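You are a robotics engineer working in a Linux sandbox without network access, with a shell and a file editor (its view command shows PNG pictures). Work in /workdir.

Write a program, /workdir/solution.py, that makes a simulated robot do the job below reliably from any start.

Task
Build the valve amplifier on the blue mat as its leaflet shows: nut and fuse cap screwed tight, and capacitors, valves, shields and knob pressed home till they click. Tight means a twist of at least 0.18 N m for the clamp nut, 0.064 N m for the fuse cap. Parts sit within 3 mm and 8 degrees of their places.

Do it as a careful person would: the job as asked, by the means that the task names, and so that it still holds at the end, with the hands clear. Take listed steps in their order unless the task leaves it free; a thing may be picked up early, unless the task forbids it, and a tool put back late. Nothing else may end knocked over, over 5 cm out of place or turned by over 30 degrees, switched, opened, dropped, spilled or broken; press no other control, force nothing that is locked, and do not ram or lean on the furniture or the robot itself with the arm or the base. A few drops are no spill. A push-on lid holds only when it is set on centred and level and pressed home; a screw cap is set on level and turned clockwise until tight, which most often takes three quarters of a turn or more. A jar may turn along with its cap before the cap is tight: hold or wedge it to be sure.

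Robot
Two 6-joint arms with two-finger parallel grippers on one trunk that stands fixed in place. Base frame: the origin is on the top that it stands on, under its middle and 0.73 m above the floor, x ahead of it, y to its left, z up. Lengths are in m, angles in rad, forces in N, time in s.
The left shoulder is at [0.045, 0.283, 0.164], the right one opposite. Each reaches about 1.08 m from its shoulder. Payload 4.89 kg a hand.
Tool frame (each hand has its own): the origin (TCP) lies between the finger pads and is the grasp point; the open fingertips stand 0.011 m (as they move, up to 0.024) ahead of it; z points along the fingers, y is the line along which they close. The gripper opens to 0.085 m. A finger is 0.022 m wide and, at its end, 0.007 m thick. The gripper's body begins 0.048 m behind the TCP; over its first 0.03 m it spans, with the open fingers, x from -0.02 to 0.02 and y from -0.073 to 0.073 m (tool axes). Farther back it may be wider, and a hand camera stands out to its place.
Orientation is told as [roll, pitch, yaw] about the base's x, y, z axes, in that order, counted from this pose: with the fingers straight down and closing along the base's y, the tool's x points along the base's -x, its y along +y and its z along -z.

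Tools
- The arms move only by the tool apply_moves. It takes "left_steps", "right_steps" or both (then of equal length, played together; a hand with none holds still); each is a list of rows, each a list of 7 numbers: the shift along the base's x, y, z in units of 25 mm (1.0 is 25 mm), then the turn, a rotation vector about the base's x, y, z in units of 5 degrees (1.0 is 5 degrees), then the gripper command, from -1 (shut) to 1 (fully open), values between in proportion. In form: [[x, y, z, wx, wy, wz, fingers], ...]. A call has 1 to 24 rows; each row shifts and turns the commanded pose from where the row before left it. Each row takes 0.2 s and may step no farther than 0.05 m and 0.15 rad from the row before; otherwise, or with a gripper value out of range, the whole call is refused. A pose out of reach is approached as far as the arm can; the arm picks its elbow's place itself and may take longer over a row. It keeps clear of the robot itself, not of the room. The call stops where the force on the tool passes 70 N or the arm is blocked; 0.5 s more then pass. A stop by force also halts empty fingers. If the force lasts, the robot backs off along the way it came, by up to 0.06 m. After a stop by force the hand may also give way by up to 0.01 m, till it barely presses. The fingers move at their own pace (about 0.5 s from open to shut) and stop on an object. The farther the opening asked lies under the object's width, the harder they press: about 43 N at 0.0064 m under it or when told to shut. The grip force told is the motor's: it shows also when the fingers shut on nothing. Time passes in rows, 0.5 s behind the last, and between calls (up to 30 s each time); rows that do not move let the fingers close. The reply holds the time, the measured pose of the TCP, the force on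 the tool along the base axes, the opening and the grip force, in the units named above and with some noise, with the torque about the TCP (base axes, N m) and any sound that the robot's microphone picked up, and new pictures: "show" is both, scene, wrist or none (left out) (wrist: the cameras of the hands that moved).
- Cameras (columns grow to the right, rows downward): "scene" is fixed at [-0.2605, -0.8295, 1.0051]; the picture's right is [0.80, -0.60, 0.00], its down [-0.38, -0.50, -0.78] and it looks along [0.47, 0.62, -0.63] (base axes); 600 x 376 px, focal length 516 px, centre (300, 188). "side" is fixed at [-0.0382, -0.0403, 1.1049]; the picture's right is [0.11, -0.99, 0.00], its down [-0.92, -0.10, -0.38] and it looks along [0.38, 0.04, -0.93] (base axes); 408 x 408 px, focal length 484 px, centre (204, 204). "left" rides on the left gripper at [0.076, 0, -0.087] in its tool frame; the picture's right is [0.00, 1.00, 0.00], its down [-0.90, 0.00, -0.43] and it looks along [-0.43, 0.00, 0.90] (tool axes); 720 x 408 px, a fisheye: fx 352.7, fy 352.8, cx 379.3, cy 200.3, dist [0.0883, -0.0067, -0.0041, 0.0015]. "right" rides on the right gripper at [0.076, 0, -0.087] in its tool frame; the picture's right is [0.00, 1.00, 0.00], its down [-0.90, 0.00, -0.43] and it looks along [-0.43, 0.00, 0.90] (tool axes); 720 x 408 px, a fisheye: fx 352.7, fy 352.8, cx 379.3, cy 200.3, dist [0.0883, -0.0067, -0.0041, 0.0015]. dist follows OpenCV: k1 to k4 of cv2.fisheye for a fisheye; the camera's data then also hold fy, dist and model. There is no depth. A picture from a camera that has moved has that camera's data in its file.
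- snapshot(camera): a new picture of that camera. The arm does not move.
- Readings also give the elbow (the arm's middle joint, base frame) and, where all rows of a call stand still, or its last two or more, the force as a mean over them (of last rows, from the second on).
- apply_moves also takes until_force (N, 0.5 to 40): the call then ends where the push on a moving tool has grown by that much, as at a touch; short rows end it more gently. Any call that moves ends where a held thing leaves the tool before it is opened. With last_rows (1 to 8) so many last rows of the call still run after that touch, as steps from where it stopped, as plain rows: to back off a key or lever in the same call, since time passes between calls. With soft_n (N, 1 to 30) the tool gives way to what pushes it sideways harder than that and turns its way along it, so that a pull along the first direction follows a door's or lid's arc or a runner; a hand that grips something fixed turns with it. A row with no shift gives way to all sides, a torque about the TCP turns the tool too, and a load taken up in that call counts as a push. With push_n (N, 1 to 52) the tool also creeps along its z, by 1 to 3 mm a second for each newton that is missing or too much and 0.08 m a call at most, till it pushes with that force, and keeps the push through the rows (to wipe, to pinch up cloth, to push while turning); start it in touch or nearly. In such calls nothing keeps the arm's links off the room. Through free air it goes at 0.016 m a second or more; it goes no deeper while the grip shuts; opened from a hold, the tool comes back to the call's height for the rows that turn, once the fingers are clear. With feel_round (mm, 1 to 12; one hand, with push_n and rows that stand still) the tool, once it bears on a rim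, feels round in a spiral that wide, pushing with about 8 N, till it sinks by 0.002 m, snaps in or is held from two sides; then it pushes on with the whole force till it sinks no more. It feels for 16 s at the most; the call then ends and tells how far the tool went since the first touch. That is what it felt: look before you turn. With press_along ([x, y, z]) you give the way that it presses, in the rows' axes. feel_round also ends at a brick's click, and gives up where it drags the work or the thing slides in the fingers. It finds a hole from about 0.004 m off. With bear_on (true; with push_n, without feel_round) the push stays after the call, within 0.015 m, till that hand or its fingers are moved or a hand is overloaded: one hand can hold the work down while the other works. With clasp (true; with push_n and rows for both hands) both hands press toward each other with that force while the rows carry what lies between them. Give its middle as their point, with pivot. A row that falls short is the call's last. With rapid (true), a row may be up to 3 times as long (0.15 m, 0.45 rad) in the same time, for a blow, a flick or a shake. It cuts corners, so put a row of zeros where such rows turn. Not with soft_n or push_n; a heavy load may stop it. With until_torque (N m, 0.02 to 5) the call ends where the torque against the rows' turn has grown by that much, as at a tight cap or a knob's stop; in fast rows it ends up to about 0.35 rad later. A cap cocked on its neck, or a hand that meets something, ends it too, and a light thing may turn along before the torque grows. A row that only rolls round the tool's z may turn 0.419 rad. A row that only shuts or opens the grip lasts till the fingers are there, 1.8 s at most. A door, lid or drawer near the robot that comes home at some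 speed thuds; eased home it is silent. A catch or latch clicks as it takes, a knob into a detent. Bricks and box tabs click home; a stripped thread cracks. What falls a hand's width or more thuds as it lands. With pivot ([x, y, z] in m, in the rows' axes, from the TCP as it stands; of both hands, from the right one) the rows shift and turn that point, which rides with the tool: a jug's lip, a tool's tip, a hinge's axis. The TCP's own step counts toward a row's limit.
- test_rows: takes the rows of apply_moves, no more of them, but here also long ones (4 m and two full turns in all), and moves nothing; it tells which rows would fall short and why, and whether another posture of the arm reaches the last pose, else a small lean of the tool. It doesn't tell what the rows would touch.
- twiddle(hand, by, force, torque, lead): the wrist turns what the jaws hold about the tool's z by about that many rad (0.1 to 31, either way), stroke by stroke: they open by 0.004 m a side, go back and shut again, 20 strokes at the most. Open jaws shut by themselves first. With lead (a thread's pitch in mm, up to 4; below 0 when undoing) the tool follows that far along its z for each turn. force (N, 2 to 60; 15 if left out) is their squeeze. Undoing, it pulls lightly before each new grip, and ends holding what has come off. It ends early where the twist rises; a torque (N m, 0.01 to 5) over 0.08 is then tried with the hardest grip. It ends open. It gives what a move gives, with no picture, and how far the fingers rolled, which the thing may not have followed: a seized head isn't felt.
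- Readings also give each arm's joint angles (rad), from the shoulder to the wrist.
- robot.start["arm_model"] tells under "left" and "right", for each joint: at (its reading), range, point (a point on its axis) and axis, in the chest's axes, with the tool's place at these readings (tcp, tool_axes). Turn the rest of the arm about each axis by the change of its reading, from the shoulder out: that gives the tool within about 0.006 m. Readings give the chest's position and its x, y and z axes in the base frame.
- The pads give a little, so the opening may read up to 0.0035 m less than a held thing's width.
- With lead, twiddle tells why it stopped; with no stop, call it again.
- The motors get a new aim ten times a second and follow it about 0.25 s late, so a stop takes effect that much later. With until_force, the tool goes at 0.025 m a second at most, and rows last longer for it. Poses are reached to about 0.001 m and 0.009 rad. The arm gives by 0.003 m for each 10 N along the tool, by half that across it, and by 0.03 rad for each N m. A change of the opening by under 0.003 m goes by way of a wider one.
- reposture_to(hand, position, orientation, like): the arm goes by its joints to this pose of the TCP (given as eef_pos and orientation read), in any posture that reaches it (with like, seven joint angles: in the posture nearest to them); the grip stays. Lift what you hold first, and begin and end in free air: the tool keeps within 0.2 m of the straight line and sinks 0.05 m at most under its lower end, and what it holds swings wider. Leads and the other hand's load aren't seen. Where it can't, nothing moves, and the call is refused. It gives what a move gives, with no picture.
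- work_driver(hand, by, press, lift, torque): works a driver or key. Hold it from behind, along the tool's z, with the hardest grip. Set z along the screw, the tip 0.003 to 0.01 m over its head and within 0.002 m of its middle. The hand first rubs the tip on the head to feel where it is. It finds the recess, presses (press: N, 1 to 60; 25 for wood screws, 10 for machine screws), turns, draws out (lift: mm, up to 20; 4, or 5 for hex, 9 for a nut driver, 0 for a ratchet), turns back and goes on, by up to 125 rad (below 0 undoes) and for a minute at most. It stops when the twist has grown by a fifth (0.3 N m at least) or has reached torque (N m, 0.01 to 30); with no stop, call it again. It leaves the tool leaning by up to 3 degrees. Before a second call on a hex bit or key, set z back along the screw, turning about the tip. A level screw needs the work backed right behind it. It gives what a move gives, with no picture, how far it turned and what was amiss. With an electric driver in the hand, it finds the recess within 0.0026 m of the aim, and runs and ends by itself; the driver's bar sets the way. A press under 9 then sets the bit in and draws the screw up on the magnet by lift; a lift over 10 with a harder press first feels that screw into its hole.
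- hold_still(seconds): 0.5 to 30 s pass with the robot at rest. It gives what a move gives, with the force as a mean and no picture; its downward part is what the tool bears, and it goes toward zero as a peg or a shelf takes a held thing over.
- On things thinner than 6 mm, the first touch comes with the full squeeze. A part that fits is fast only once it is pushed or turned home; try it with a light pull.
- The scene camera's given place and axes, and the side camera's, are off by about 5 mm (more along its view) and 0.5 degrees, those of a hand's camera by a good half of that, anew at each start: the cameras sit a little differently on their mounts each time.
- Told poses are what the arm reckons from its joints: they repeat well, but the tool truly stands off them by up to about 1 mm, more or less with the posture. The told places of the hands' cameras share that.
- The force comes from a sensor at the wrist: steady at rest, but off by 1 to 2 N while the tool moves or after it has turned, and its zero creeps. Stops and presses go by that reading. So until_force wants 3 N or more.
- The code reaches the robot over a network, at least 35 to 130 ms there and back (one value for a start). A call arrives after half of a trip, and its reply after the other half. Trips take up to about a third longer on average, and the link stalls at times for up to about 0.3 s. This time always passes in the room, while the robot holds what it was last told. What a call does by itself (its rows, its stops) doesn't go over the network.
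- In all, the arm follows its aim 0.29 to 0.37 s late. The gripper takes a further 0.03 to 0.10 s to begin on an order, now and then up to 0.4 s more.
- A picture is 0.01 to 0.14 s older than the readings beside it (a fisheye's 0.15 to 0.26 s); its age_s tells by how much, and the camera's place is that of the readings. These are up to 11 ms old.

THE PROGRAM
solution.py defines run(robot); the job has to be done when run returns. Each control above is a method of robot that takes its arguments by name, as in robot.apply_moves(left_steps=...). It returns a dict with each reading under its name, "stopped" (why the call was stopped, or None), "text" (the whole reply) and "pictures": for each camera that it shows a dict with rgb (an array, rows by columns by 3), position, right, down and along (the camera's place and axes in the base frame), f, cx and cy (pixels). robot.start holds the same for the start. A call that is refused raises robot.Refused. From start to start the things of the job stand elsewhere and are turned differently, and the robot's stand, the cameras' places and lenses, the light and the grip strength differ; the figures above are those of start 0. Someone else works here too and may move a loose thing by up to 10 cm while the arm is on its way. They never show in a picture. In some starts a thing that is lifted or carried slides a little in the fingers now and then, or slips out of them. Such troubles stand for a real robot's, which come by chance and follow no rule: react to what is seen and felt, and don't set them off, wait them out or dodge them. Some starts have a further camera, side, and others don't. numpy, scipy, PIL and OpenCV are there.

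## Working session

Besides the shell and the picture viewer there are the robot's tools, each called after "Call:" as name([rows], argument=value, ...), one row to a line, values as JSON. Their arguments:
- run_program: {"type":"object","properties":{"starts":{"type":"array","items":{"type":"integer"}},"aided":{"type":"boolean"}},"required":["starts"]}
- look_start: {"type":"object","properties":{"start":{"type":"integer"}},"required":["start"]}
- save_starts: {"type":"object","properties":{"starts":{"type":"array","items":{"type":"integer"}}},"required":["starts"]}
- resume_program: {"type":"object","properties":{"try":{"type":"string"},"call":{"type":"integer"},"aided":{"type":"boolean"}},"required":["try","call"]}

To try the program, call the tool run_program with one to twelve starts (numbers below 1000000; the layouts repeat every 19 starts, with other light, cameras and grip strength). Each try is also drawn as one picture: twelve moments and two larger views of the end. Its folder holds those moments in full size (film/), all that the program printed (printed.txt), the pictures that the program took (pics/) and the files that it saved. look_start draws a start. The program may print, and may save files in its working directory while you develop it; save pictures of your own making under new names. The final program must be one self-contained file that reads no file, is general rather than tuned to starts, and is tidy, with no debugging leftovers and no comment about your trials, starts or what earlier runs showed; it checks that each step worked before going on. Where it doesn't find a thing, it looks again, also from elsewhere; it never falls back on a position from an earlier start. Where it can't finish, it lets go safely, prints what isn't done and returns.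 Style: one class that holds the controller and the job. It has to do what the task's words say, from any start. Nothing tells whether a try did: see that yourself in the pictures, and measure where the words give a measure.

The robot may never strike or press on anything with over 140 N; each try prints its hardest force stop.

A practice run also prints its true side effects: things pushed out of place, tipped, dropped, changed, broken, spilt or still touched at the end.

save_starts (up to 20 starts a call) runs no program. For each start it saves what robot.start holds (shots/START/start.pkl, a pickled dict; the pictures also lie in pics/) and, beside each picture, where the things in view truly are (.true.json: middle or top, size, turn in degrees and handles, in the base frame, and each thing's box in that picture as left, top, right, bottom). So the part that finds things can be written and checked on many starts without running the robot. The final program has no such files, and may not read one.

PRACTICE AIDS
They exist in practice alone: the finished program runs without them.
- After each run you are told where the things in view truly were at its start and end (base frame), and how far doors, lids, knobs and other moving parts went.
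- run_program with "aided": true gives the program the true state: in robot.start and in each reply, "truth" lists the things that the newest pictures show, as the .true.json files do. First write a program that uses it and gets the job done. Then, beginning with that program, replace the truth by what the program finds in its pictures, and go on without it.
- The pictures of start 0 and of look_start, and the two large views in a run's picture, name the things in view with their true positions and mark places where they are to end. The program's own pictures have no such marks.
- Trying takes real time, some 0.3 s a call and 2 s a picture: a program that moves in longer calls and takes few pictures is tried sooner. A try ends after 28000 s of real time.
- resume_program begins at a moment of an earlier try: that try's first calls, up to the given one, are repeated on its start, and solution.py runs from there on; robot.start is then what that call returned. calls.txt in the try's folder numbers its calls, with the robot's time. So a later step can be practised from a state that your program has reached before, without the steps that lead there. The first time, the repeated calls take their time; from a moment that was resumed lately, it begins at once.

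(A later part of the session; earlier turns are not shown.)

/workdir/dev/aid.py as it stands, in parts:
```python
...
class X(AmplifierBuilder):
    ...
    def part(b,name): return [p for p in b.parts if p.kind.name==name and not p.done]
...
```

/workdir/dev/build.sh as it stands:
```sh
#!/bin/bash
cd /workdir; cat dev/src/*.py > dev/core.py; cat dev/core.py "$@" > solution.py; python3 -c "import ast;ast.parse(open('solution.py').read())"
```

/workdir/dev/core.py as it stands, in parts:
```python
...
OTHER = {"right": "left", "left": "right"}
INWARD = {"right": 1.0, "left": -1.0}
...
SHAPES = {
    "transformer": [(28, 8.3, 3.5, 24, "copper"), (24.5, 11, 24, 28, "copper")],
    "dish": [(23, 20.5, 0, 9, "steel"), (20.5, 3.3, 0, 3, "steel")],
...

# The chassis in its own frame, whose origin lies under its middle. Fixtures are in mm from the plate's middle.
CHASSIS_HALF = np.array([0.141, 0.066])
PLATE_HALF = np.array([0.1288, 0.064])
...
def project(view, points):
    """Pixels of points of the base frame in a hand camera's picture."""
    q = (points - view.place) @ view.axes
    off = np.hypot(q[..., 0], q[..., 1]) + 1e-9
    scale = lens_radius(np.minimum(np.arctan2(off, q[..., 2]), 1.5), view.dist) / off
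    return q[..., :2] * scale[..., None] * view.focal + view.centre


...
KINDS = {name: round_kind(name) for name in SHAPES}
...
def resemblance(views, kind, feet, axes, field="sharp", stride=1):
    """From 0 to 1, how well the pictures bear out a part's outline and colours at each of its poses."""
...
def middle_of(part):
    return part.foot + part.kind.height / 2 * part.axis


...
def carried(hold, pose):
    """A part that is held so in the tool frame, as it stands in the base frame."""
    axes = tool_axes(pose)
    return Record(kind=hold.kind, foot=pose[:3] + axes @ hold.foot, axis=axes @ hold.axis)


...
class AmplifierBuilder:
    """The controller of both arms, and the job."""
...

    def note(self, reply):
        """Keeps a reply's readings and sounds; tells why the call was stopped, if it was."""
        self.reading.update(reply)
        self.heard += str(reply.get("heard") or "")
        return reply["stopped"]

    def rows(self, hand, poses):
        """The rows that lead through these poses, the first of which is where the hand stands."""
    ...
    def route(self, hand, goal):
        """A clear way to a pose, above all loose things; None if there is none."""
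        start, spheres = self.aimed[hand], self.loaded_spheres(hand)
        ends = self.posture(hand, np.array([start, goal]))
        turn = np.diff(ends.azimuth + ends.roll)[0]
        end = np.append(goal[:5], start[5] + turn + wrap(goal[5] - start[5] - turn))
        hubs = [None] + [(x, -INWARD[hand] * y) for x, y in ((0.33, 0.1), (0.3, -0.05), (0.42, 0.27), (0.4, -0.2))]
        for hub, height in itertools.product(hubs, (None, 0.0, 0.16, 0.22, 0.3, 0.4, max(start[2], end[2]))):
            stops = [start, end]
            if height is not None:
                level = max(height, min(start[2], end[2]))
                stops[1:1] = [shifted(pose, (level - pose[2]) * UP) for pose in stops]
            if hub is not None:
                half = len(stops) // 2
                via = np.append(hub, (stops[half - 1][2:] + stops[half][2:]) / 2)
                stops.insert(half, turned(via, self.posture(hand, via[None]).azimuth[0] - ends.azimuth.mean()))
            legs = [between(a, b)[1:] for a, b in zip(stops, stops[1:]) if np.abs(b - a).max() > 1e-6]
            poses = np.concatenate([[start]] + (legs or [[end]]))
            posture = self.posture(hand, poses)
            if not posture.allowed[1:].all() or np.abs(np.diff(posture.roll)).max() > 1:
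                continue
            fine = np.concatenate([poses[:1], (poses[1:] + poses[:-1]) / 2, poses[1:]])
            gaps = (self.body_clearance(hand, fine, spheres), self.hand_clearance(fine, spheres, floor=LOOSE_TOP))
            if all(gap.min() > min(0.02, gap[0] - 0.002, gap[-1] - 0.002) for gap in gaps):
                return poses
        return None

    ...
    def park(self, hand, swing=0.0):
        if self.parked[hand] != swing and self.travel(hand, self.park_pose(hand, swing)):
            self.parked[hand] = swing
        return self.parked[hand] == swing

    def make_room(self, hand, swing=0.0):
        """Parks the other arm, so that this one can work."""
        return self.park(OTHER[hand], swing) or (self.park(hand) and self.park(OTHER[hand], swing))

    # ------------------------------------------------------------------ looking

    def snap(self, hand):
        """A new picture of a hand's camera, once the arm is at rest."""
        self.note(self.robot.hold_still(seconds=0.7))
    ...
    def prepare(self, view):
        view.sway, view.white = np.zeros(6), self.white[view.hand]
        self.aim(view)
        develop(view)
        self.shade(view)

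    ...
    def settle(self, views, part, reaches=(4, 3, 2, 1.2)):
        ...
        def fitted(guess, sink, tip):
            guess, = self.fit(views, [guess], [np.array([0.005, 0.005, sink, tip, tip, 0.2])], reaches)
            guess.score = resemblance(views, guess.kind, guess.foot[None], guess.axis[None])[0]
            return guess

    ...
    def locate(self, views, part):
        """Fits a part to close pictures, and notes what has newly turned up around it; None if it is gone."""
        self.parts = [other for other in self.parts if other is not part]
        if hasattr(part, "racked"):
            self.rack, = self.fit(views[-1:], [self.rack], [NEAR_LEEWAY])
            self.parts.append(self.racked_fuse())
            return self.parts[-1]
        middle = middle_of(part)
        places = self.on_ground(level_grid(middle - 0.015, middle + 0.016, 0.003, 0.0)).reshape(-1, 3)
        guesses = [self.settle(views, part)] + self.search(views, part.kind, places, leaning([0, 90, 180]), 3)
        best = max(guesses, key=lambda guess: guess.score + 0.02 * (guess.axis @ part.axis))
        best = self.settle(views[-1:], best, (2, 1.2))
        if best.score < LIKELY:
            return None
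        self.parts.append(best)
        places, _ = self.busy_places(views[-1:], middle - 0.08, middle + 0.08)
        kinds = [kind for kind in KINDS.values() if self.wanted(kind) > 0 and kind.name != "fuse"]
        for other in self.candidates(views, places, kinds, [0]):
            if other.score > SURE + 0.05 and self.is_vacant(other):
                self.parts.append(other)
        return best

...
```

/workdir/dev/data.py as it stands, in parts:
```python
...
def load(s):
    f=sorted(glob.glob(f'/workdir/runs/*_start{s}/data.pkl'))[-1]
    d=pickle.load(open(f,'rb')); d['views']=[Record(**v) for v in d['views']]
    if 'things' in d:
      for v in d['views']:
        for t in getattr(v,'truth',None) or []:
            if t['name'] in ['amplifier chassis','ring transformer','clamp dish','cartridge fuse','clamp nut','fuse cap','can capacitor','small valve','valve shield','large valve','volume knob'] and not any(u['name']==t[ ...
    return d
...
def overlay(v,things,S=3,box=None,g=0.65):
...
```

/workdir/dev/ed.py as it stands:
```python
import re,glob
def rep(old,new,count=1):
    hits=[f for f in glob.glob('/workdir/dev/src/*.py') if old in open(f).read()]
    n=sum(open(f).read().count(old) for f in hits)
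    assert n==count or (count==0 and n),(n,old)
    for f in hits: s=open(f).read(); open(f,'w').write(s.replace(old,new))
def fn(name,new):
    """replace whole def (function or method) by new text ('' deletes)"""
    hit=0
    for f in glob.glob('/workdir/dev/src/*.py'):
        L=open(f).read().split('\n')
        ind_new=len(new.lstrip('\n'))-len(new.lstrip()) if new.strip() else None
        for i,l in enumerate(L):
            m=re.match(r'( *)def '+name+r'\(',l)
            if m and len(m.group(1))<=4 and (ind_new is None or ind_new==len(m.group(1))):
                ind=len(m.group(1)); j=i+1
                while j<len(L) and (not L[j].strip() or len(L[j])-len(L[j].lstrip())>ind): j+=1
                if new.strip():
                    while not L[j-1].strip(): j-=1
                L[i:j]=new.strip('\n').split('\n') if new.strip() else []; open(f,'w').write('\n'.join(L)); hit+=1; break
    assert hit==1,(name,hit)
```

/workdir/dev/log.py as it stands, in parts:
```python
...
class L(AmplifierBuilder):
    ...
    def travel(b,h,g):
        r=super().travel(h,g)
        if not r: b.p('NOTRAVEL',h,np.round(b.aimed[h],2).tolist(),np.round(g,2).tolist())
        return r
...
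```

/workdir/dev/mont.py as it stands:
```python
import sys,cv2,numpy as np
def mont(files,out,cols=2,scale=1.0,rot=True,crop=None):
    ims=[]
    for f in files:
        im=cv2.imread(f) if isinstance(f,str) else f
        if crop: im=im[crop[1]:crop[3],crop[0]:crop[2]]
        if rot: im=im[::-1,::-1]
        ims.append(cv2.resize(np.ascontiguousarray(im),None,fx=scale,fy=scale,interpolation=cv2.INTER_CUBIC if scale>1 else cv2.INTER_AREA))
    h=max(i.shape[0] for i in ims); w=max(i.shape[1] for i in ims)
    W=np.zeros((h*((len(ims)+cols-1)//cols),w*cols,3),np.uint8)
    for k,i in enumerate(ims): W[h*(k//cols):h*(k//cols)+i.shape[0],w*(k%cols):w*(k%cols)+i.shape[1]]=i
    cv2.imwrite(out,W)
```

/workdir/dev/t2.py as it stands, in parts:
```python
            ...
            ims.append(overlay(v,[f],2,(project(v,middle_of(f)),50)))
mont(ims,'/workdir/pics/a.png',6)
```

```bash
cd /workdir/dev; python3 - <<'E'
from ed import *
fn('note','''
    def note(self, reply):
        """Keeps a reply's readings and sounds; tells why the call stopped or fell short, if it did."""
        self.reading.update(reply)
        self.heard += str(reply.get("heard") or "")
        return reply["stopped"] or next((reply[key] for key in reply if "out of reach" in key), None)
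''')
rep("if all(gap.min() > min(0.02, gap[0] - 0.002, gap[-1] - 0.002) for gap in gaps):","if all(gap.min() > min(0.02, gap[0] - 0.002, max(gap[-1] - 0.002, 0.003)) for gap in gaps):")
fn('make_room','''
    def make_room(self, hand, swing=0.0):
        """Parks the other arm, so that this one can work; draws this one back first if it is in the way."""
        if self.park(OTHER[hand], swing):
            return True
        drawn_back = np.array([0.3, -INWARD[hand] * 0.15, 0.2, *self.aimed[hand][3:5], 0.0])
        return self.travel(hand, drawn_back) and self.park(OTHER[hand], swing)
''')
rep('''            guess.score = resemblance(views, guess.kind, guess.foot[None], guess.axis[None])[0]
''','''            if guess.kind.name in EITHER_WAY_UP and guess.axis[2] < -0.2:
                guess.foot, guess.axis = guess.foot + guess.kind.height * guess.axis, -guess.axis
            guess.score = resemblance(views, guess.kind, guess.foot[None], guess.axis[None])[0]
''')
rep('''
# The chassis in its own frame''','''EITHER_WAY_UP = ("transformer", "fuse", "shield")

# The chassis in its own frame''')
rep("guess.score + 0.02 * (guess.axis @ part.axis)","guess.score + 0.04 * (guess.axis @ part.axis)")
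rep('''"transformer": [(28, 8.3, 3.5, 24, "copper"), (24.5, 11, 24, 28, "copper")],''','''"transformer": [(28, 8.3, 3.5, 24.5, "copper"), (24.5, 11, 24.5, 28, "copper")],''')
E
./build.sh dev/log.py
```

```text
(no output)
```

Call:
run_program(starts=[39,50,46], aided=true)

```text
start 39: the program ran to its end; ended at 1124 s after 446 calls; force stops 0; side effects: none; picture: runs/019_start39/film.png
truly, at the start (base frame, m): amplifier chassis middle [0.291, 0.095, 0.046], turned -90.0 degrees; ring transformer middle [0.228, 0.443, 0.014], turned -49.0 degrees; clamp dish middle [0.289, 0.3, 0.007], turned -73.0 degrees; cartridge fuse middle [0.431, -0.015, 0.022], turned -90.0 degrees; clamp nut middle [0.437, 0.29, 0.012], turned 50.0 degrees; fuse cap middle [0.161, 0.083, 0.013], turned 56.0 degrees; can capacitor middle [0.269, -0.165, 0.023], turned -52.0 degrees; can capacitor middle [0.113, 0.031, 0.021], turned -155.0 degrees; small valve middle [0.347, 0.346, 0.028], turned 160.0 degrees; small valve middle [0.292, -0.08, 0.028], turned 119.0 degrees; valve shield middle [0.357, -0.101, 0.024], turned 30.0 degrees; valve shield middle [0.486, 0.079, 0.024], turned -152.0 degrees; large valve middle [0.393, 0.107, 0.039], turned -135.0 degrees; large valve middle [0.158, 0.3, 0.037], turned 99.0 degrees; volume knob middle [0.484, -0.068, 0.011], turned -2.0 degrees; amplifier leaflet middle [0.636, 0.057, 0.133], turned -91.0 degrees
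truly, at the end (base frame, m): amplifier chassis middle [0.29, 0.094, 0.046], turned -90.0 degrees; ring transformer middle [0.32, 0.083, 0.061], turned -68.0 degrees; clamp dish middle [0.319, 0.083, 0.079], turned -88.0 degrees; clamp nut middle [0.32, 0.082, 0.088], turned 19.0 degrees; fuse cap middle [0.325, -0.006, 0.07], turned 33.0 degrees; can capacitor middle [0.328, 0.156, 0.068], turned -92.0 degrees; can capacitor middle [0.329, 0.204, 0.068], turned -141.0 degrees; small valve middle [0.257, 0.145, 0.073], turned 153.0 degrees; small valve middle [0.257, 0.045, 0.073], turned 92.0 degrees; valve shield middle [0.257, 0.145, 0.069], turned 48.0 degrees; valve shield middle [0.257, 0.045, 0.069], turned -100.0 degrees; large valve middle [0.258, 0.201, 0.084], turned -77.0 degrees; large valve middle [0.257, -0.011, 0.084], turned 38.0 degrees; volume knob middle [0.25, 0.095, 0.059], turned 99.0 degrees
The amplifier is built.
cpu 59

start 50: the program ran to its end; ended at 1170 s after 484 calls; force stops 0; side effects: none; picture: runs/019_start50/film.png
truly, at the start (base frame, m): amplifier chassis middle [0.291, -0.055, 0.046], turned -90.0 degrees; ring transformer middle [0.279, 0.156, 0.016], turned 180.0 degrees; clamp dish middle [0.088, -0.046, 0.005], turned 95.0 degrees; cartridge fuse middle [0.431, -0.165, 0.022], turned -90.0 degrees; clamp nut middle [0.415, 0.136, 0.012], turned -44.0 degrees; fuse cap middle [0.48, -0.108, 0.015], turned 35.0 degrees; can capacitor middle [0.149, 0.032, 0.021], turned 167.0 degrees; can capacitor middle [0.323, -0.269, 0.023], turned -1.0 degrees; small valve middle [0.477, 0.133, 0.028], turned -35.0 degrees; small valve middle [0.396, 0.005, 0.028], turned 1.0 degrees; valve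 shield middle [0.099, -0.126, 0.022], turned -108.0 degrees; valve shield middle [0.371, -0.238, 0.024], turned -15.0 degrees; large valve middle [0.49, 0.082, 0.039], turned -153.0 degrees; large valve middle [0.348, 0.135, 0.039], turned 103.0 degrees; volume knob middle [0.476, 0.013, 0.011], turned -146.0 degrees; key switch middle [0.471, -0.39, 0.011], turned -90.0 degrees
truly, at the end (base frame, m): amplifier chassis middle [0.29, -0.056, 0.046], turned -90.0 degrees; ring transformer middle [0.319, -0.067, 0.061], turned 95.0 degrees; clamp dish middle [0.32, -0.068, 0.079], turned -45.0 degrees; cartridge fuse middle [0.324, -0.156, 0.063], turned -87.0 degrees; clamp nut middle [0.32, -0.068, 0.088], turned -96.0 degrees; fuse cap middle [0.325, -0.156, 0.07], turned 59.0 degrees; can capacitor middle [0.328, 0.054, 0.068], turned -118.0 degrees; can capacitor middle [0.328, 0.006, 0.068], turned 24.0 degrees; small valve middle [0.257, -0.006, 0.073], turned -74.0 degrees; small valve middle [0.257, -0.106, 0.073], turned 1.0 degrees; valve shield middle [0.257, -0.006, 0.069], turned -109.0 degrees; valve shield middle [0.257, -0.106, 0.069], turned -41.0 degrees; large valve middle [0.257, -0.162, 0.084], turned -134.0 degrees; large valve middle [0.257, 0.05, 0.084], turned 105.0 degrees; volume knob middle [0.25, -0.056, 0.059], turned -39.0 degrees
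The amplifier is built.
cpu 92

start 46: the program ran to its end; ended at 1140 s after 471 calls; force stops 0; side effects: none; picture: runs/019_start46/film.png
truly, at the start (base frame, m): amplifier chassis middle [0.267, 0.098, 0.046], turned -85.0 degrees; ring transformer middle [0.127, 0.058, 0.015], turned -8.0 degrees; clamp dish middle [0.115, 0.257, 0.005], turned -10.0 degrees; cartridge fuse middle [0.381, -0.015, 0.022], turned -90.0 degrees; clamp nut middle [0.326, 0.32, 0.012], turned -175.0 degrees; fuse cap middle [0.439, 0.134, 0.015], turned -130.0 degrees; can capacitor middle [0.421, -0.131, 0.023], turned -45.0 degrees; can capacitor middle [0.063, -0.121, 0.021], turned -3.0 degrees; small valve middle [0.428, 0.193, 0.028], turned 172.0 degrees; small valve middle [0.263, -0.094, 0.028], turned 132.0 degrees; valve shield middle [0.141, -0.065, 0.023], turned 56.0 degrees; valve shield middle [0.299, -0.19, 0.024], turned -156.0 degrees; large valve middle [0.425, -0.032, 0.039], turned -114.0 degrees; large valve middle [0.21, -0.111, 0.039], turned -88.0 degrees; volume knob middle [0.118, -0.133, 0.009], turned 33.0 degrees; key switch middle [0.421, -0.24, 0.011], turned -90.0 degrees
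truly, at the end (base frame, m): amplifier chassis middle [0.267, 0.098, 0.046], turned -85.0 degrees; ring transformer middle [0.297, 0.089, 0.061], turned -42.0 degrees; clamp dish middle [0.298, 0.088, 0.079], turned -28.0 degrees; cartridge fuse middle [0.299, -0.02, 0.05], turned 123.0 degrees; clamp nut middle [0.298, 0.089, 0.088], turned 125.0 degrees; fuse cap middle [0.31, 0.001, 0.07], turned -138.0 degrees; can capacitor middle [0.3, 0.163, 0.068], turned 14.0 degrees; can capacitor middle [0.296, 0.211, 0.068], turned 45.0 degrees; small valve middle [0.238, 0.046, 0.073], turned -160.0 degrees; small valve middle [0.23, 0.145, 0.073], turned 151.0 degrees; valve shield middle [0.23, 0.145, 0.069], turned 13.0 degrees; valve shield middle [0.238, 0.046, 0.069], turned -123.0 degrees; large valve middle [0.243, -0.01, 0.084], turned -93.0 degrees; large valve middle [0.225, 0.201, 0.084], turned -72.0 degrees; volume knob middle [0.227, 0.095, 0.059], turned 76.0 degrees
The amplifier is built.
cpu 66
```

```bash
cd /workdir
cut -c1-190 runs/019_start46/log.txt
```

```text
61 96 SURVEY True cpu 32 fuse [381 -15] 0 s0.42; fuse cap [439 134] 0 s0.86; capacitor [  63 -121] 0 s0.81; shield [142 -65] 5 s0.81; capacitor [ 421 -131] 0 s0.78; shield [ 299 -190] 0 s0.7
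61 96 PICK transformer [125.8  58.3   0.3] left direct (x0.0 z27.4 a0.0) risk 0.4
68 135   locate v [19, 20] moved [1.5 1.  1. ] s0.54 err [-0.5  1.1  0.3] tilt 3/2 cpu 1 
69 137   PICKFAIL w70.3 g0
69 137 PICK transformer [127.3  59.3   1.3] left DETOUR (x-1.9 z27.3 a10.0) risk 0.4
77 152   locate v [21, 22] moved [-1.1 -0.6  0.7] s0.52 err [-0.7  0.9  1. ] tilt 1/2 cpu 2 
82 163   picked w56.0 g25
86 169   hold v 23 (x-1.1 z27.2 a10.1)  err [-0.4  0.6  0.1] tilt 0/3 0.28 0.30 (x-2.5 z28.3 a12.0)
88 175     until_force=3 -> FORCE  at [ 351.5 -114.1   30. ] F [ 0.2  0.5 -3.7] w56.0 
91 179   setdown [ 350. -110.    2.] [0. 0. 1.]
91 179 PICK transformer [ 350. -110.    2.] left direct (x0.0 z27.4 a0.0) risk 0.4
98 190   locate v [24, 25] moved [ 0.5 -1.2  0.1] s0.40 err [0.5 0.8 0.1] tilt 0/0 cpu 2 
103 200   picked w55.7 g24
106 204   chassis v 26 True moved [0.1 0.3] s0.57 err [0.1 0.8]
106 204   hold v 26 (x-0.4 z28.4 a-0.1)  err [ 0.4 -0.6 -0.3] tilt 0/0 0.29 0.29 (x-0.5 z28.4 a0.4)
109 213     until_force=3 -> FORCE  togo 7.6 off [-0.3  0.2] F [ 0.4 -1.  -3.7] w55.7 
110 220     push_n=7 feel_round=3 -> SANK  togo -0.7 off [ 1.4 -1.1] F [ 2.4 -1.  -3. ] w54.9 
111 222     until_force=3 -> FORCE  togo -0.7 off [ 1.4 -1. ] F [ 0.8 -0.3 -2.7] w54.9 
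113 224   INSTALLED ('transformer', 12, 30, 0)
113 224 PICK dish [114.8 257.5   0.1] right direct (x0.0 z24.4 a0.0) risk 0.6
122 244   locate v [27, 28] moved [ 0.6 -0.2  0. ] s0.59 err [ 0.4  0.3 -0.4] tilt 0/0 cpu 1 
127 253   picked w45.1 g25
127 253 NOTRAVEL left [0.16, 0.03, 0.64, 0.0, 0.0, -2.57] [0.44, 0.29, 0.64, 0.0, 0.0, -1.57]
132 263   chassis v 29 True moved [-0.1 -0.3] s0.62 err [0.  0.6]
132 263   hold v 29 (x0.9 z26.0 a0.1)  err [ 0.4  0.7 -0.6] tilt 0/0 0.49 0.50 (x1.1 z25.3 a-0.1)
135 268     until_force=3 -> FORCE  togo 12.9 off [1.2 1.1] F [-0.1  0.2 -0.3] w44.8 
136 275     push_n=7 feel_round=3 -> SANK  togo -1.0 off [ 0.4 -0.8] F [0.4 0.9 0.3] w44.5 
137 276     until_force=3 -> FORCE  togo -1.0 off [ 0.4 -0.8] F [0.  0.2 0.2] w44.5 
139 279   INSTALLED ('dish', 12, 30, 28)
139 279 PICK nut [325.5 320.5   2.2] right direct (x0.0 z33.1 a0.0) risk 0.4
146 290   locate v [30, 31] moved [ 0.2 -0.3  0.2] s0.67 err [-0.4  0.1  0.4] tilt 0/0 cpu 1 
151 299   picked w26.9 g25
154 302   chassis v 32 True moved [-0.   0.3] s0.63 err [-0.   0.9]
154 302   hold v 32 (x-0.0 z32.6 a0.0)  err [-0.3  0.5 -0.1] tilt 0/0 0.52 0.53 (x0.1 z32.6 a-0.6)
157 311     push_n=6 feel_round=3 -> SANK  togo 5.8 off [0.2 0.4] F [ 0.1 -0.7  0.8] w26.9 
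160 324     by=3.1 torque=0.27 lead=1 ->   togo 4.9 off [-0.  -0.1] roll 1.58 rolled 3.107/2 T0.04 F [-0.5  0.5  3.3] w40.3 
162 338     by=3.1 torque=0.27 lead=1 ->   togo 5.4 off [-0.1 -0.4] roll 1.58 rolled 3.107/2 T0.04 F [-0.3  0.7  3. ] w40.3 
164 352     by=3.1 torque=0.27 lead=1 ->   togo 4.5 off [ 0.4 -1.3] roll 1.57 rolled 3.107/2 T0.06 F [-0.5  0.6  3.1] w40.3 
166 367     by=3.1 torque=0.27 lead=1 ->   togo 4.1 off [ 0.8 -0.5] roll 1.58 rolled 3.107/2 T0.06 F [-0.7  0.7  3.1] w39.2 
168 381     by=3.1 torque=0.27 lead=1 ->   togo 4.1 off [-0.  -0.3] roll 1.57 rolled 3.107/2 T0.04 F [-0.9  0.4  3.2] w40.3 
170 395     by=3.1 torque=0.27 lead=1 ->   togo 2.9 off [ 0.2 -0.4] roll 1.57 rolled 3.107/2 T0.08 F [-0.8  0.6  3.2] w40.3 
172 409     by=3.1 torque=0.27 lead=1 ->   togo 2.5 off [ 0.2 -0.5] roll 1.58 rolled 3.107/2 T0.06 F [-0.3  0.7  3.3] w40.3 
174 423     by=3.1 torque=0.27 lead=1 ->   togo 2.0 off [ 0.1 -0.4] roll 1.58 rolled 3.107/2 T0.06 F [-0.8  0.5  3.1] w40.3 
176 438     by=3.1 torque=0.27 lead=1 ->   togo 1.8 off [ 0.7 -0.5] roll 1.58 rolled 3.107/2 T0.05 F [-0.8  0.1  3.3] w40.9 
178 452     by=3.1 torque=0.27 lead=1 ->   togo 1.9 off [-0.  0.] roll 1.57 rolled 3.107/2 T0.06 F [-0.5  0.4  3.2] w40.9 
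180 466     by=3.1 torque=0.27 lead=1 ->   togo 0.2 off [ 0.5 -0.5] roll 1.58 rolled 3.107/2 T0.05 F [-0.6  0.6  3.2] w40.9 
182 480     by=3.1 torque=0.27 lead=1 ->   togo 0.6 off [ 0.  -0.2] roll 1.58 rolled 3.107/2 T0.03 F [-1.   0.6  3.3] w40.9 
184 496     by=3.1 torque=0.27 lead=1 ->   togo -0.6 off [-0.3 -0.2] roll 1.58 rolled 3.107/2 T0.04 F [-0.7  0.3  3.3] w40.3 
186 513     by=3.1 torque=0.27 lead=1 -> TORQUE  togo 0.1 off [-0.1 -0.2] roll -1.53 rolled 0.0/2 T-0.03 F [ 0.6 -0.2 -2.5] w40.3 
188 526     by=3.1 torque=0.27 lead=1 -> TORQUE  togo -0.2 off [-0.4 -0.1] roll -1.51 rolled 0.0/2 T-0.03 F [ 0.6 -0.2 -2.8] w40.3 
190 530   INSTALLED ('nut', 12, 30, 31)
190 530 PICK fuse [381.1 -15.1   6. ] right direct (x0.0 z46.3 a0.0) risk 0.4
198 546   locate v [33, 34] moved [-0.2 -0.   0. ] s0.42 err [-0.1 -0.1 -0. ] tilt 0/0 cpu 0 
203 553   picked w6.4 g24
207 557   chassis v 35 True moved [ 0.2 -0. ] s0.76 err [0.1 0.9]
207 557   hold v 35 (x-2.2 z48.0 a0.0) SLID (x-10.0 z59.3 a19.5) err [  1.3   1.7 -12.9] tilt 19/1 0.15 0.30 (x-10.0 z59.3 a19.5)
210 564     until_force=3 -> FORCE  togo 4.9 off [-2.1  1.3] F [0.4 0.2 0.5] w6.4 
211 578     push_n=7 feel_round=3 -> SANK  togo -14.5 off [-3.6 -2.9] F [-0.3 -0.2  0.9] w5.9 
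215 584   INSTALLED ('fuse', 100, 35, 0)
215 584 PICK fuse cap [438.9 134.    2. ] right direct (x0.0 z36.0 a0.0) risk 0.6
222 596   locate v [36, 37] moved [-0.1 -0.1  0.1] s0.79 err [-0.2 -0.1 -0.3] tilt 0/0 cpu 1 
227 604   picked w20.7 g25
230 607   chassis v 38 True moved [ 0.1 -0.3] s0.72 err [0.3 0.6]
230 607   hold v 38 (x-0.1 z35.6 a0.2)  err [ 0.   0.4 -1.2] tilt 0/1 0.50 0.54 (x-1.0 z36.7 a-0.9)
233 618     push_n=6 feel_round=3 -> SANK  togo 2.0 off [-0.  -0.3] F [0.3 1.1 0.2] w20.7 
236 631     by=3.1 torque=0.1 lead=1 ->   togo 1.3 off [-0.2 -0.6] roll 1.50 rolled 3.107/2 T0.03 F [-0.3  0.5  3.2] w31.6 
238 645     by=3.1 torque=0.1 lead=1 ->   togo 2.0 off [-0.5 -0.4] roll 1.50 rolled 3.107/2 T0.02 F [-0.3  0.2  3.2] w31.9 
240 659     by=3.1 torque=0.1 lead=1 ->   togo 0.2 off [-0.5 -0.5] roll 1.50 rolled 3.107/2 T0.02 F [-0.3  0.4  3.1] w31.6 
242 673     by=3.1 torque=0.1 lead=1 ->   togo 0.8 off [-0.6 -0.3] roll 1.50 rolled 3.107/2 T0.01 F [-0.2  0.3  2.9] w31.9 
244 687     by=3.1 torque=0.1 lead=1 ->   togo -1.1 off [-0.8 -0.4] roll 1.49 rolled 3.107/2 T0.00 F [-0.4  0.1  3.5] w31.9 
246 708     by=3.1 torque=0.1 lead=1 -> TORQUE  togo -0.2 off [-0.9 -0.8] roll 0.47 rolled 2.217/3 T-0.02 F [-0.1 -0.4  0.9] w31.9 
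248 724     by=3.1 torque=0.1 lead=1 -> TORQUE  togo -0.1 off [-0.9 -0.5] roll -1.55 rolled 0.017/2 T-0.07 F [ 0.7 -0.6 -2.8] w31.9 
250 727   INSTALLED ('fuse cap', 100, 35, 10.3)
250 727 PICK capacitor [  63.4 -121.5    0. ] right direct (x0.0 z43.8 a0.0) risk 0.4
258 742   locate v [39, 40] moved [ 0.  -0.  -0.2] s0.71 err [ 0.4 -0.5 -0.2] tilt 0/0 cpu 1 
263 751   picked w24.9 g25
266 755   chassis v 41 True moved [-0.1 -0.3] s0.72 err [0.2 0.3]
266 755   hold v 41 (x0.3 z42.2 a-0.1)  err [-0.5 -0.1  0.2] tilt 0/0 0.60 0.65 (x-0.6 z43.0 a-0.5)
269 762     push_n=14 feel_round=3 -> SANK  togo 0.1 off [ 0.1 -0.2] F [ 0.  -0.2  1.2] w24.9 HEARD snap
271 765   INSTALLED ('capacitor', -110, 38, 0)
271 765 PICK capacitor [ 421.3 -131.2    2. ] right direct (x0.0 z43.8 a0.0) risk 0.5
278 778   locate v [42, 43] moved [-0.1 -0.1  0. ] s0.83 err [ 0.2 -0.3 -0. ] tilt 0/0 cpu 1 
283 787   picked w24.9 g25
286 791   chassis v 44 True moved [ 0.  -0.1] s0.66 err [0.2 0.2]
286 791   hold v 44 (x-0.5 z43.9 a0.0)  err [-0.2  0.   0.3] tilt 0/1 0.61 0.61 (x0.8 z44.1 a-2.1)
289 798     push_n=14 feel_round=3 -> SANK  togo -0.3 off [-0.1  0.4] F [0.  0.7 1.1] w24.9 HEARD snap
291 801   INSTALLED ('capacitor', -62, 38, 0)
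291 801 PICK small valve [262.8 -94.3   2.2] right direct (x0.0 z45.0 a0.0) risk 0.4
298 813   locate v [45, 46] moved [-0.   0.5  0. ] s0.45 err [-0.3  0.2 -0.3] tilt 0/0 cpu 1 
303 822   picked w19.9 g25
306 825   chassis v 47 True moved [0.1 0.2] s0.57 err [0.3 0.4]
306 825   hold v 47 (x-0.1 z45.4 a-0.1)  err [0.3 0.4 0.3] tilt 0/0 0.48 0.52 (x3.3 z34.4 a8.8)
309 831     push_n=14 feel_round=3 -> SANK  togo 0.6 off [-0.3  0.7] F [0.2 0.1 1.1] w19.9 HEARD snap
311 834   INSTALLED ('small valve', -50, -33, 0)
311 834 PICK small valve [428.2 193.4   2.2] right direct (x0.0 z45.0 a0.0) risk 0.5
318 846   locate v [48, 49] moved [ 0.  -0.7  0.1] s0.71 err [ 0.3 -0.4 -0.2] tilt 0/0 cpu 1 
323 856   picked w19.9 g25
326 859   chassis v 50 True moved [-0.2 -0. ] s0.54 err [0.1 0.4]
326 859   hold v 50 (x1.5 z45.1 a0.0) SLID (x-2.6 z45.3 a23.9) err [-4.  -4.6 -2.9] tilt 24/0 0.45 0.53 (x-2.6 z45.3 a23.9)
329 872     push_n=14 feel_round=3 -> SANK  togo 2.3 off [0.9 1.8] F [ 1.2 -0.6  1.5] w19.9 
330 875     until_force=19 -> FORCE  togo 2.3 off [1.  1.7] F [ 0.  -1.7  2.1] w19.9 
331 877   MISFIT ('small valve', 50, -33, 0)
334 879   chassis v 51 True moved [-0.3  0.2] s0.58 err [-0.1  0.5]
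334 879   hold v 51 (x-2.6 z45.3 a23.9)  err [-4.4 -5.2  0.4] tilt 0/21 0.57 0.36 (x-1.9 z41.2 a29.5)
337 894     push_n=14 feel_round=3 -> SANK  togo 2.4 off [0.8 2. ] F [ 1.  -0.8  1.5] w19.9 
338 897     until_force=19 -> FORCE  togo 2.4 off [1. 2.] F [-0.3 -1.   1. ] w19.9 
339 899   MISFIT ('small valve', 50, -33, 0)
342 901   chassis v 52 True moved [ 0.2 -0.1] s0.61 err [0.1 0.4]
342 901   hold v 52 (x-2.6 z45.3 a23.9) SLID (x4.0 z34.6 a9.9) err [-1.2 -1.2 11.5] tilt 14/21 0.59 0.68 (x4.0 z34.6 a9.9)
344 904     until_force=3 -> FORCE  togo 17.2 off [-0.6 -0.4] F [-0.1 -0.6 -0.6] w19.9 
345 911     push_n=14 feel_round=3 -> SANK  togo 11.3 off [-2.  -2.3] F [-2.6  0.8 -0.5] w19.9 HEARD snap
347 914   INSTALLED ('small valve', 50, -33, 0)
347 914 PICK shield [142.3 -65.5   1.3] right DETOUR (x0.0 z45.6 a0.0) risk 0.5
354 928   locate v [53, 54] moved [ 0.1  0.5 -0. ] s0.71 err [-0.5 -0.1  0.2] tilt 5/5 cpu 1 
359 936   picked w27.2 g25
363 943   hold v 55 (x-0.0 z47.4 a0.0)  err [ 0.2  0.9 -0.2] tilt 0/0 0.68 0.69 (x-0.4 z47.6 a-0.4)
365 949     until_force=3 -> FORCE  at [ 330.5 -110.    49.6] F [ 0.1 -0.2  0.1] w27.2 
368 953   setdown [ 330. -110.    2.] [0. 0. 1.]
368 953 PICK shield [ 330. -110.    2.] right direct (x0.0 z45.6 a0.0) risk 0.4
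375 964   locate v [56, 57] moved [ 0.7 -0.2  0.1] s0.72 err [-0.3  0.8  0.1] tilt 0/0 cpu 1 
380 974   picked w27.2 g24
383 978   chassis v 58 True moved [0.1 0.2] s0.48 err [0.2 0.6]
383 978   hold v 58 (x-0.0 z45.0 a0.1)  err [-0.   0.8 -0.2] tilt 0/0 0.43 0.43 (x-0.1 z45.3 a-0.3)
387 989     push_n=14 feel_round=3 -> SANK  togo -0.4 off [-0.2  0.4] F [-0.1  0.4  1.5] w27.2 HEARD snap
389 992   INSTALLED ('shield', -50, -33, 0)
389 992 PICK shield [ 299.4 -190.1    2.3] right direct (x0.0 z45.6 a0.0) risk 0.5
396 1005   locate v [59, 60] moved [-0.1  0.2 -0.2] s0.72 err [0.3 0.1 0.1] tilt 0/0 cpu 1 
401 1014   picked w27.7 g25
404 1018   chassis v 61 True moved [-0.3 -0. ] s0.44 err [-0.1  0.6]
404 1018   hold v 61 (x1.1 z47.1 a-0.4)  err [0.3 0.5 0.5] tilt 0/0 0.44 0.45 (x0.6 z48.2 a-0.8)
408 1030     push_n=14 feel_round=3 -> SANK  togo -1.1 off [-0.   0.1] F [-0.5  0.   1.4] w27.2 HEARD snap
410 1033   INSTALLED ('shield', 50, -33, 0)
410 1033 PICK large valve [ 210.2 -112.2    2.4] right direct (x0.0 z60.5 a0.0) risk 0.4
417 1043   locate v [62, 63] moved [ 0.   1.3 -0. ] s0.55 err [0.2 0.1 0.4] tilt 0/0 cpu 1 
422 1054   picked w28.0 g25
425 1057   chassis v 64 True moved [ 0.  -0.3] s0.53 err [-0.1  0.3]
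425 1057   hold v 64 (x-0.1 z61.0 a0.2)  err [0.3 0.9 0.4] tilt 0/0 0.52 0.53 (x2.0 z57.4 a-0.3)
428 1063     push_n=14 feel_round=3 -> SANK  togo 0.7 off [-0.1 -0.1] F [-0.2  0.6  1. ] w28.0 HEARD snap
430 1066   INSTALLED ('large valve', -106, -33, 0)
430 1066 PICK large valve [425.7 -31.8   2.3] right direct (x0.0 z60.5 a0.0) risk 0.4
437 1078   locate v [65, 66] moved [-0.4  0.6  0.1] s0.72 err [0.2 0.8 0.5] tilt 0/0 cpu 1 
442 1088   picked w28.0 g25
445 1091   chassis v 67 True moved [ 0.  -0.2] s0.44 err [-0.1  0.1]
445 1091   hold v 67 (x0.3 z60.7 a-0.2)  err [ 0.4  0.6 -0. ] tilt 0/0 0.43 0.48 (x2.0 z58.2 a-1.9)
448 1097     push_n=14 feel_round=3 -> SANK  togo 0.5 off [0.  0.7] F [ 0.4 -0.1  1.9] w28.0 HEARD snap
450 1100   INSTALLED ('large valve', 106, -33, 0)
450 1100 PICK knob [ 117.6 -132.8   -0.1] right direct (x0.0 z28.6 a0.0) risk 0.4
457 1113   locate v [68, 69] moved [ 0.   0.5 -0. ] s0.71 err [-0.4  0.7 -0.6] tilt 0/0 cpu 0 
462 1121   picked w28.0 g24
465 1125   chassis v 70 True moved [-0.2 -0. ] s0.54 err [-0.3  0.1]
465 1125   hold v 70 (x1.4 z28.1 a0.3) SLID (x1.4 z29.1 a-1.4) err [-0.1  0.7 -0.7] tilt 2/1 0.48 0.54 (x1.4 z29.1 a-1.4)
468 1133     push_n=14 feel_round=3 -> SANK  togo -1.0 off [-0.5  0.3] F [0.3 0.  0.7] w28.0 HEARD snap
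470 1136   INSTALLED ('knob', 0, -40, 3)
```

```bash
cd /workdir; grep -h -E "SLID|FAIL|MISFIT|GONE|NEW|NOTRAVEL" runs/019_start39/log.txt runs/019_start50/log.txt | cut -c1-170; cd dev; cat > rl.py <<'E'
from data import *
def rundir(r): return sorted(glob.glob(f'/workdir/runs/{r}' if '_' in str(r) else f'/workdir/runs/*_start{r}'))[-1]
class Run:
    def __init__(s,r):
        s.dir=[d for d in sorted(glob.glob(f'/workdir/runs/{r}' if '_' in str(r) else f'/workdir/runs/*_start{r}')) if os.path.exists(d+'/log.pkl')][-1]; s.d=pickle.load(open(s.dir+'/log.pkl','rb')); s.V=s.d['views']; s.b=s.at(10**6)
    def at(s,call):
        ks=[k for k in s.d['states'] if k<=call]; st,cl=s.d['states'][max(ks)] if ks and call<10**6 else s.d['end'] if call>=10**6 or not s.d['states'] else s.d['states'][min(s.d['states'])]
        b=AmplifierBuilder(Record(start=s.d['start'])); vars(b).update(pickle.loads(st)); b.clutter=cl
        for p in b.parts+b.seats+[h for h in b.held.values() if h]: p.kind=KINDS[p.kind.name]
        return b
    def view(s,n,b=None):
        b=b or s.b; v=Record(**s.V[n]); v.rgb=cv2.imread('%s/pics/%03d_%s.png'%(s.dir,v.call+s.off(),v.hand))[...,::-1].copy(); v.n=n
        v.hold=v.held and Record(kind=KINDS[v.held[0]],foot=v.held[1],axis=v.held[2]); v.held=v.hold
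        b.prepare(v); return v
    def off(s): return min(int(os.path.basename(f).split('_')[0]) for f in glob.glob(s.dir+'/pics/*.png') if '/000_' not in f)-s.V[0]['call']
E
cat > t7.py <<'E'
from rl import *
ims=[]
for r in (46,39,50):
    R=Run(r)
    for n,v in enumerate(R.V):
        if v['held'] and v['held'][0] in('fuse','small valve','large valve') and len(ims)<(6 if r==46 else 11 if r==39 else 15):
            v=R.view(n); p=carried(v.hold,v.pose); im=overlay(v,[p] if 0 else [],2,(project(v,middle_of(p)),75)); cv2.putText(im,f'{r} {n}',(3,14),0,.5,(0,255,255)); ims.append(im)
mont(ims,'/workdir/pics/a.png',5,rot=False)
E
OMP_NUM_THREADS=1 python3 t7.py
```

```text
120 239   hold v 27 (x-0.0 z33.3 a-0.3) SLID (x-1.0 z33.6 a-0.3) err [ 0.8  0.7 -0.7] tilt 0/0 0.30 0.40 (x-1.0 z33.6 a-0.3)
171 484   hold v 30 (x0.5 z47.2 a-0.2) SLID (x-4.8 z55.6 a19.0) err [-0.3 -0.  -9.2] tilt 19/0 0.20 0.42 (x-4.8 z55.6 a19.0)
287 779   hold v 45 (x0.4 z45.7 a-0.2) SLID (x-4.8 z48.0 a24.2) err [-2.4 -3.6 -4.4] tilt 24/0 0.28 0.38 (x-4.8 z48.0 a24.2)
293 808   MISFIT ('small valve', 50, -33, 0)
296 810   hold v 46 (x-4.8 z48.0 a24.2) SLID (x-2.3 z45.9 a23.9) err [-4.2 -5.3  1.1] tilt 0/29 0.33 0.56 (x-2.3 z45.9 a23.9)
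302 838   MISFIT ('small valve', 50, -33, 0)
311 870   MISFIT ('small valve', 50, -33, 0)
315 875   hold v 48 (x-2.3 z45.9 a23.9) SLID (x4.0 z39.5 a1.2) err [-0.4 -0.3  7. ] tilt 23/30 0.48 0.57 (x4.0 z39.5 a1.2)
415 1062 NOTRAVEL left [0.33, 0.13, 0.64, 0.0, 0.0, -2.07] [0.44, 0.29, 0.64, 0.0, 0.0, -1.57]
93 200   PICKFAIL w60.4 g0
110 234   hold v 26 (x-5.4 z15.6 a-129.8) SLID (x-7.6 z15.0 a-152.3) err [-0.3 -1.8 -0.2] tilt 67/90 0.45 0.62 (x-7.6 z15.0 a-152.3)
114 242 NOTRAVEL left [0.33, 0.13, 0.64, 0.0, 0.0, -2.07] [0.44, 0.29, 0.64, 0.0, 0.0, -1.57]
124 265   PICKFAIL w60.0 g0
159 319 NOTRAVEL right [0.19, -0.21, 0.22, 0.0, 0.0, 3.0] [0.15, 0.13, 0.1, 0.0, 0.0, -0.29]
159 319 NOTRAVEL right [0.19, -0.21, 0.22, 0.0, 0.0, 3.0] [0.15, 0.13, 0.1, 0.0, 0.0, -0.09]
159 319 NOTRAVEL right [0.19, -0.21, 0.22, 0.0, 0.0, 3.0] [0.15, 0.13, 0.1, 0.0, 0.0, 0.11]
248 654   hold v 48 (x-0.4 z47.6 a-0.1) SLID (x-6.1 z57.6 a21.8) err [ -0.2  -0.3 -11.6] tilt 22/0 0.21 0.34 (x-6.1 z57.6 a21.8)
269 689   hold v 51 (x0.9 z36.7 a-0.2) SLID (x-0.2 z36.6 a0.0) err [ 0.9 -0.2 -1.2] tilt 0/0 0.42 0.50 (x-0.2 z36.6 a0.0)
393 1006   MISFIT ('shield', -50, -33, 0)
396 1008   hold v 67 (x-0.2 z46.8 a-0.2) SLID (x-0.4 z46.5 a-1.3) err [0.8 0.5 0.1] tilt 1/1 0.30 0.44 (x-0.4 z46.5 a-1.3)[ WARN:0@0.968] global loadsave.cpp:275 findDecoder imread_('/workdir/runs/019_start46/pics/208_right.png'): can't open/read file: check file path/integrity
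Traceback (most recent call last):
  File "/workdir/dev/t7.py", line 7, in <module>
    v=R.view(n); p=carried(v.hold,v.pose); im=overlay(v,[p] if 0 else [],2,(project(v,middle_of(p)),75)); cv2.putText(im,f'{r} {n}',(3,14),0,.5,(0,255,255)); ims.append(im)
  File "/workdir/dev/rl.py", line 12, in view
    b=b or s.b; v=Record(**s.V[n]); v.rgb=cv2.imread('%s/pics/%03d_%s.png'%(s.dir,v.call+s.off(),v.hand))[...,::-1].copy(); v.n=n
                                          ~~~~~~~~~~~~~~~~~~~~~~~~~~~~~~~~~~~~~~~~~~~~~~~~~~~~~~~~~~~~~~~^^^^^^^^^^
TypeError: 'NoneType' object is not subscriptable
```

View /workdir/pics/a.png

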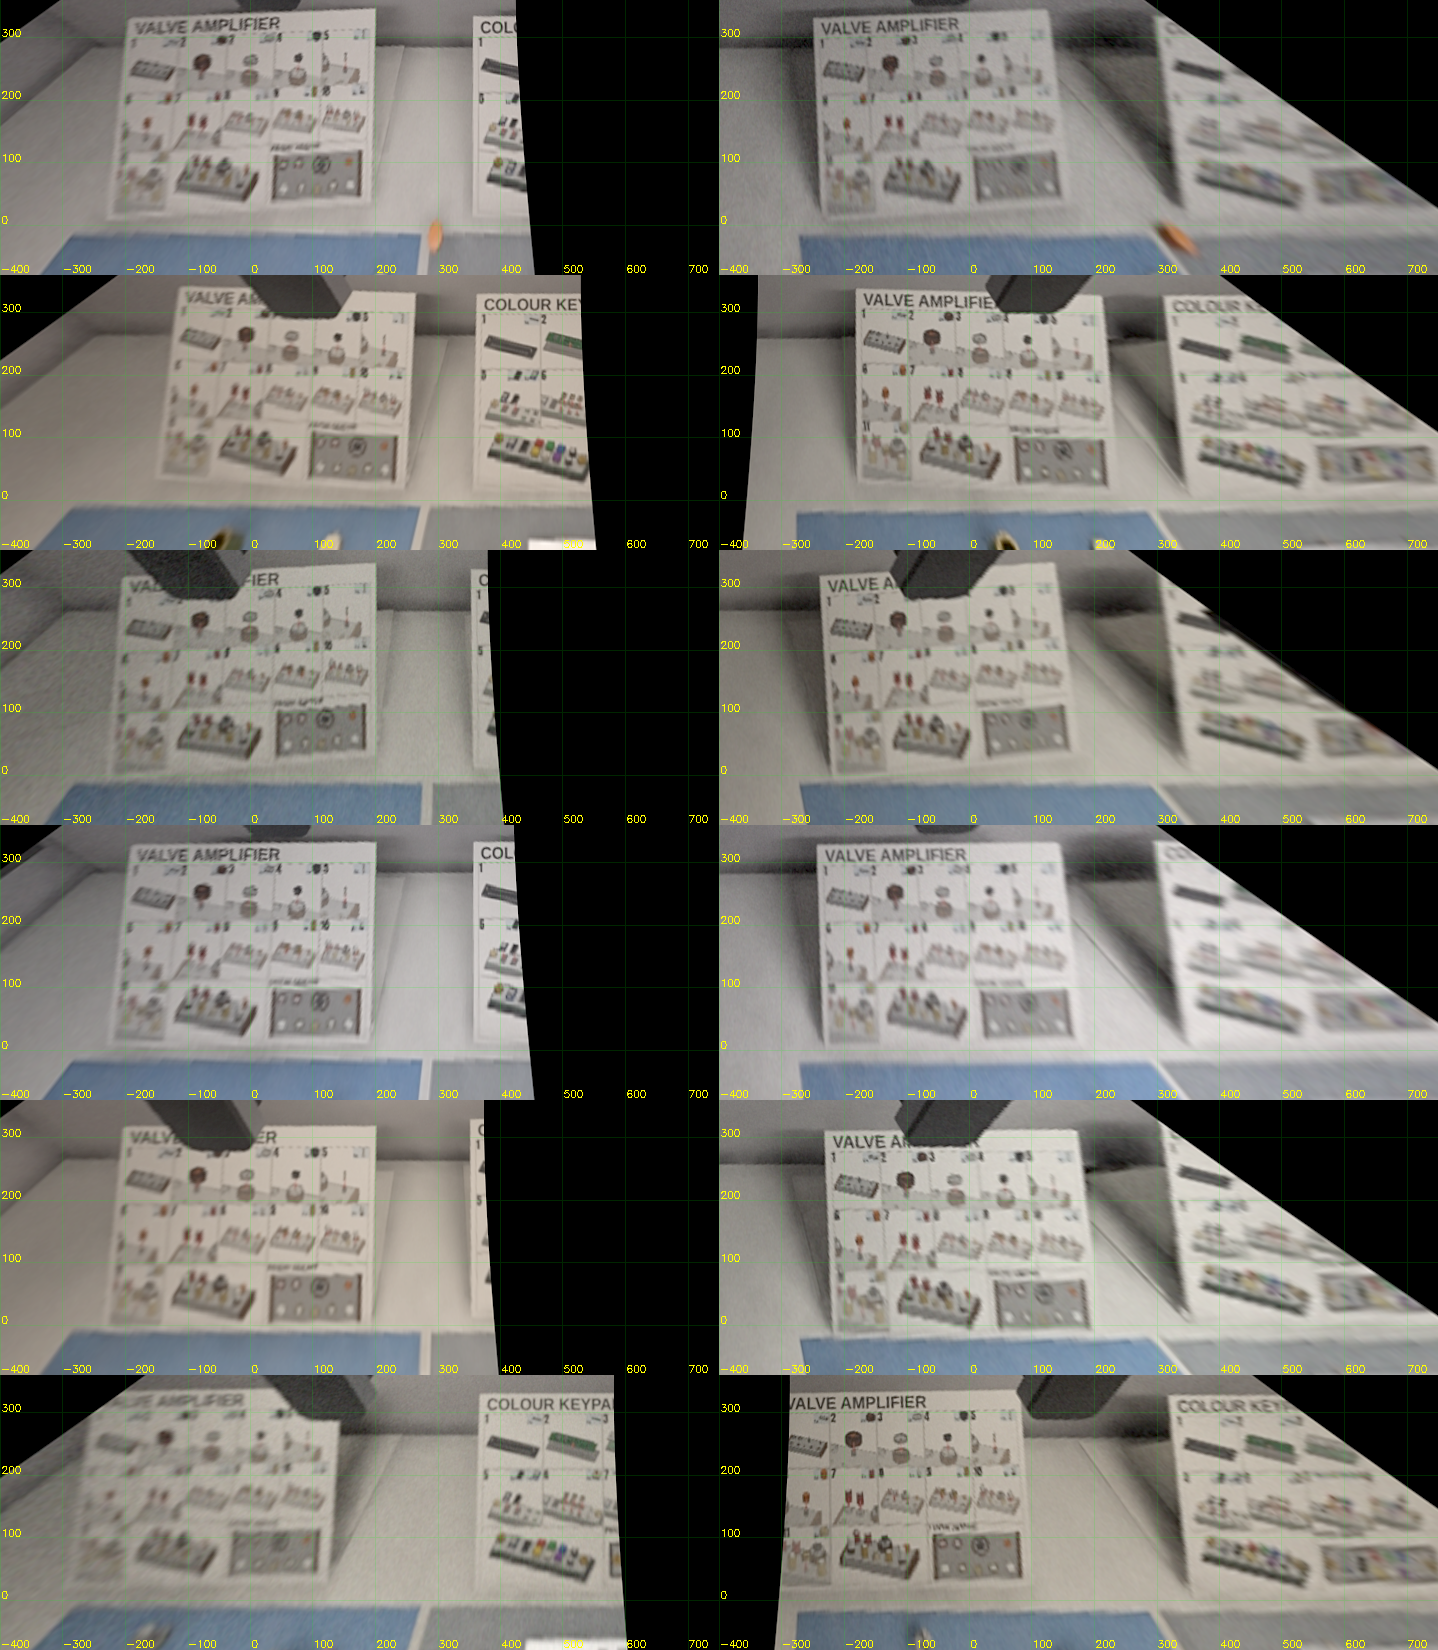

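```bash
cd /workdir; rm pics/a.png; ls runs/019_start46/pics/*.png | xargs -n1 basename | tr '\n' ' ' | sed 's/.png//g; s/_right/r/g; s/_left/l/g'; python3 -c "
import pickle
print([v['call'] for v in pickle.load(open('runs/019_start46/log.pkl','rb'))['views']])"
```

```text
000l 000r 000_scene 000_side 006r 010l 013l 017l 021l 025l 028l 033r 037r 040r 044r 048r 051r 055r 059r 062r 068l 072l 075l 079l 084l 090l 095l 106l 115l 120l 129l 144r 148r 159r 171r 175r 184r 233r 238r 247r 259r 263r 271r 299r 303r 311r 320r 324r 332r 341r 345r 353r 361r 365r 374r 382r 391r 399r 403r 412r 421r 425r 433r 443r 447r 455r 464r 468r 477r 485r 489r 497r 505r 510r 518r [5, 8, 11, 14, 17, 20, 23, 27, 30, 33, 36, 39, 42, 45, 48, 51, 55, 58, 61, 64, 68, 73, 77, 86, 94, 98, 106, 118, 122, 132, 142, 146, 154, 194, 198, 207, 218, 222, 230, 254, 258, 266, 274, 278, 286, 294, 298, 306, 314, 318, 326, 334, 342, 350, 354, 363, 371, 375, 383, 392, 396, 404, 413, 417, 425, 433, 437, 445, 453, 457, 465]
```

```bash
cd /workdir/dev; python3 - <<'E'
s=open('rl.py').read()
s=s.replace("'%s/pics/%03d_%s.png'%(s.dir,v.call+s.off(),v.hand)","s.files()[n]")
s=s[:s.index('    def off')]+"    def files(s):\n        F=sorted((f for f in glob.glob(s.dir+'/pics/*.png') if '/000_' not in f),key=lambda f:int(os.path.basename(f).split('_')[0])); assert len(F)>=len(s.V),(len(F),len(s.V)); return F[len(F)-len(s.V):]\n"
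open('rl.py','w').write(s)
E
OMP_NUM_THREADS=1 python3 t7.py
```

```text
(no output)
```

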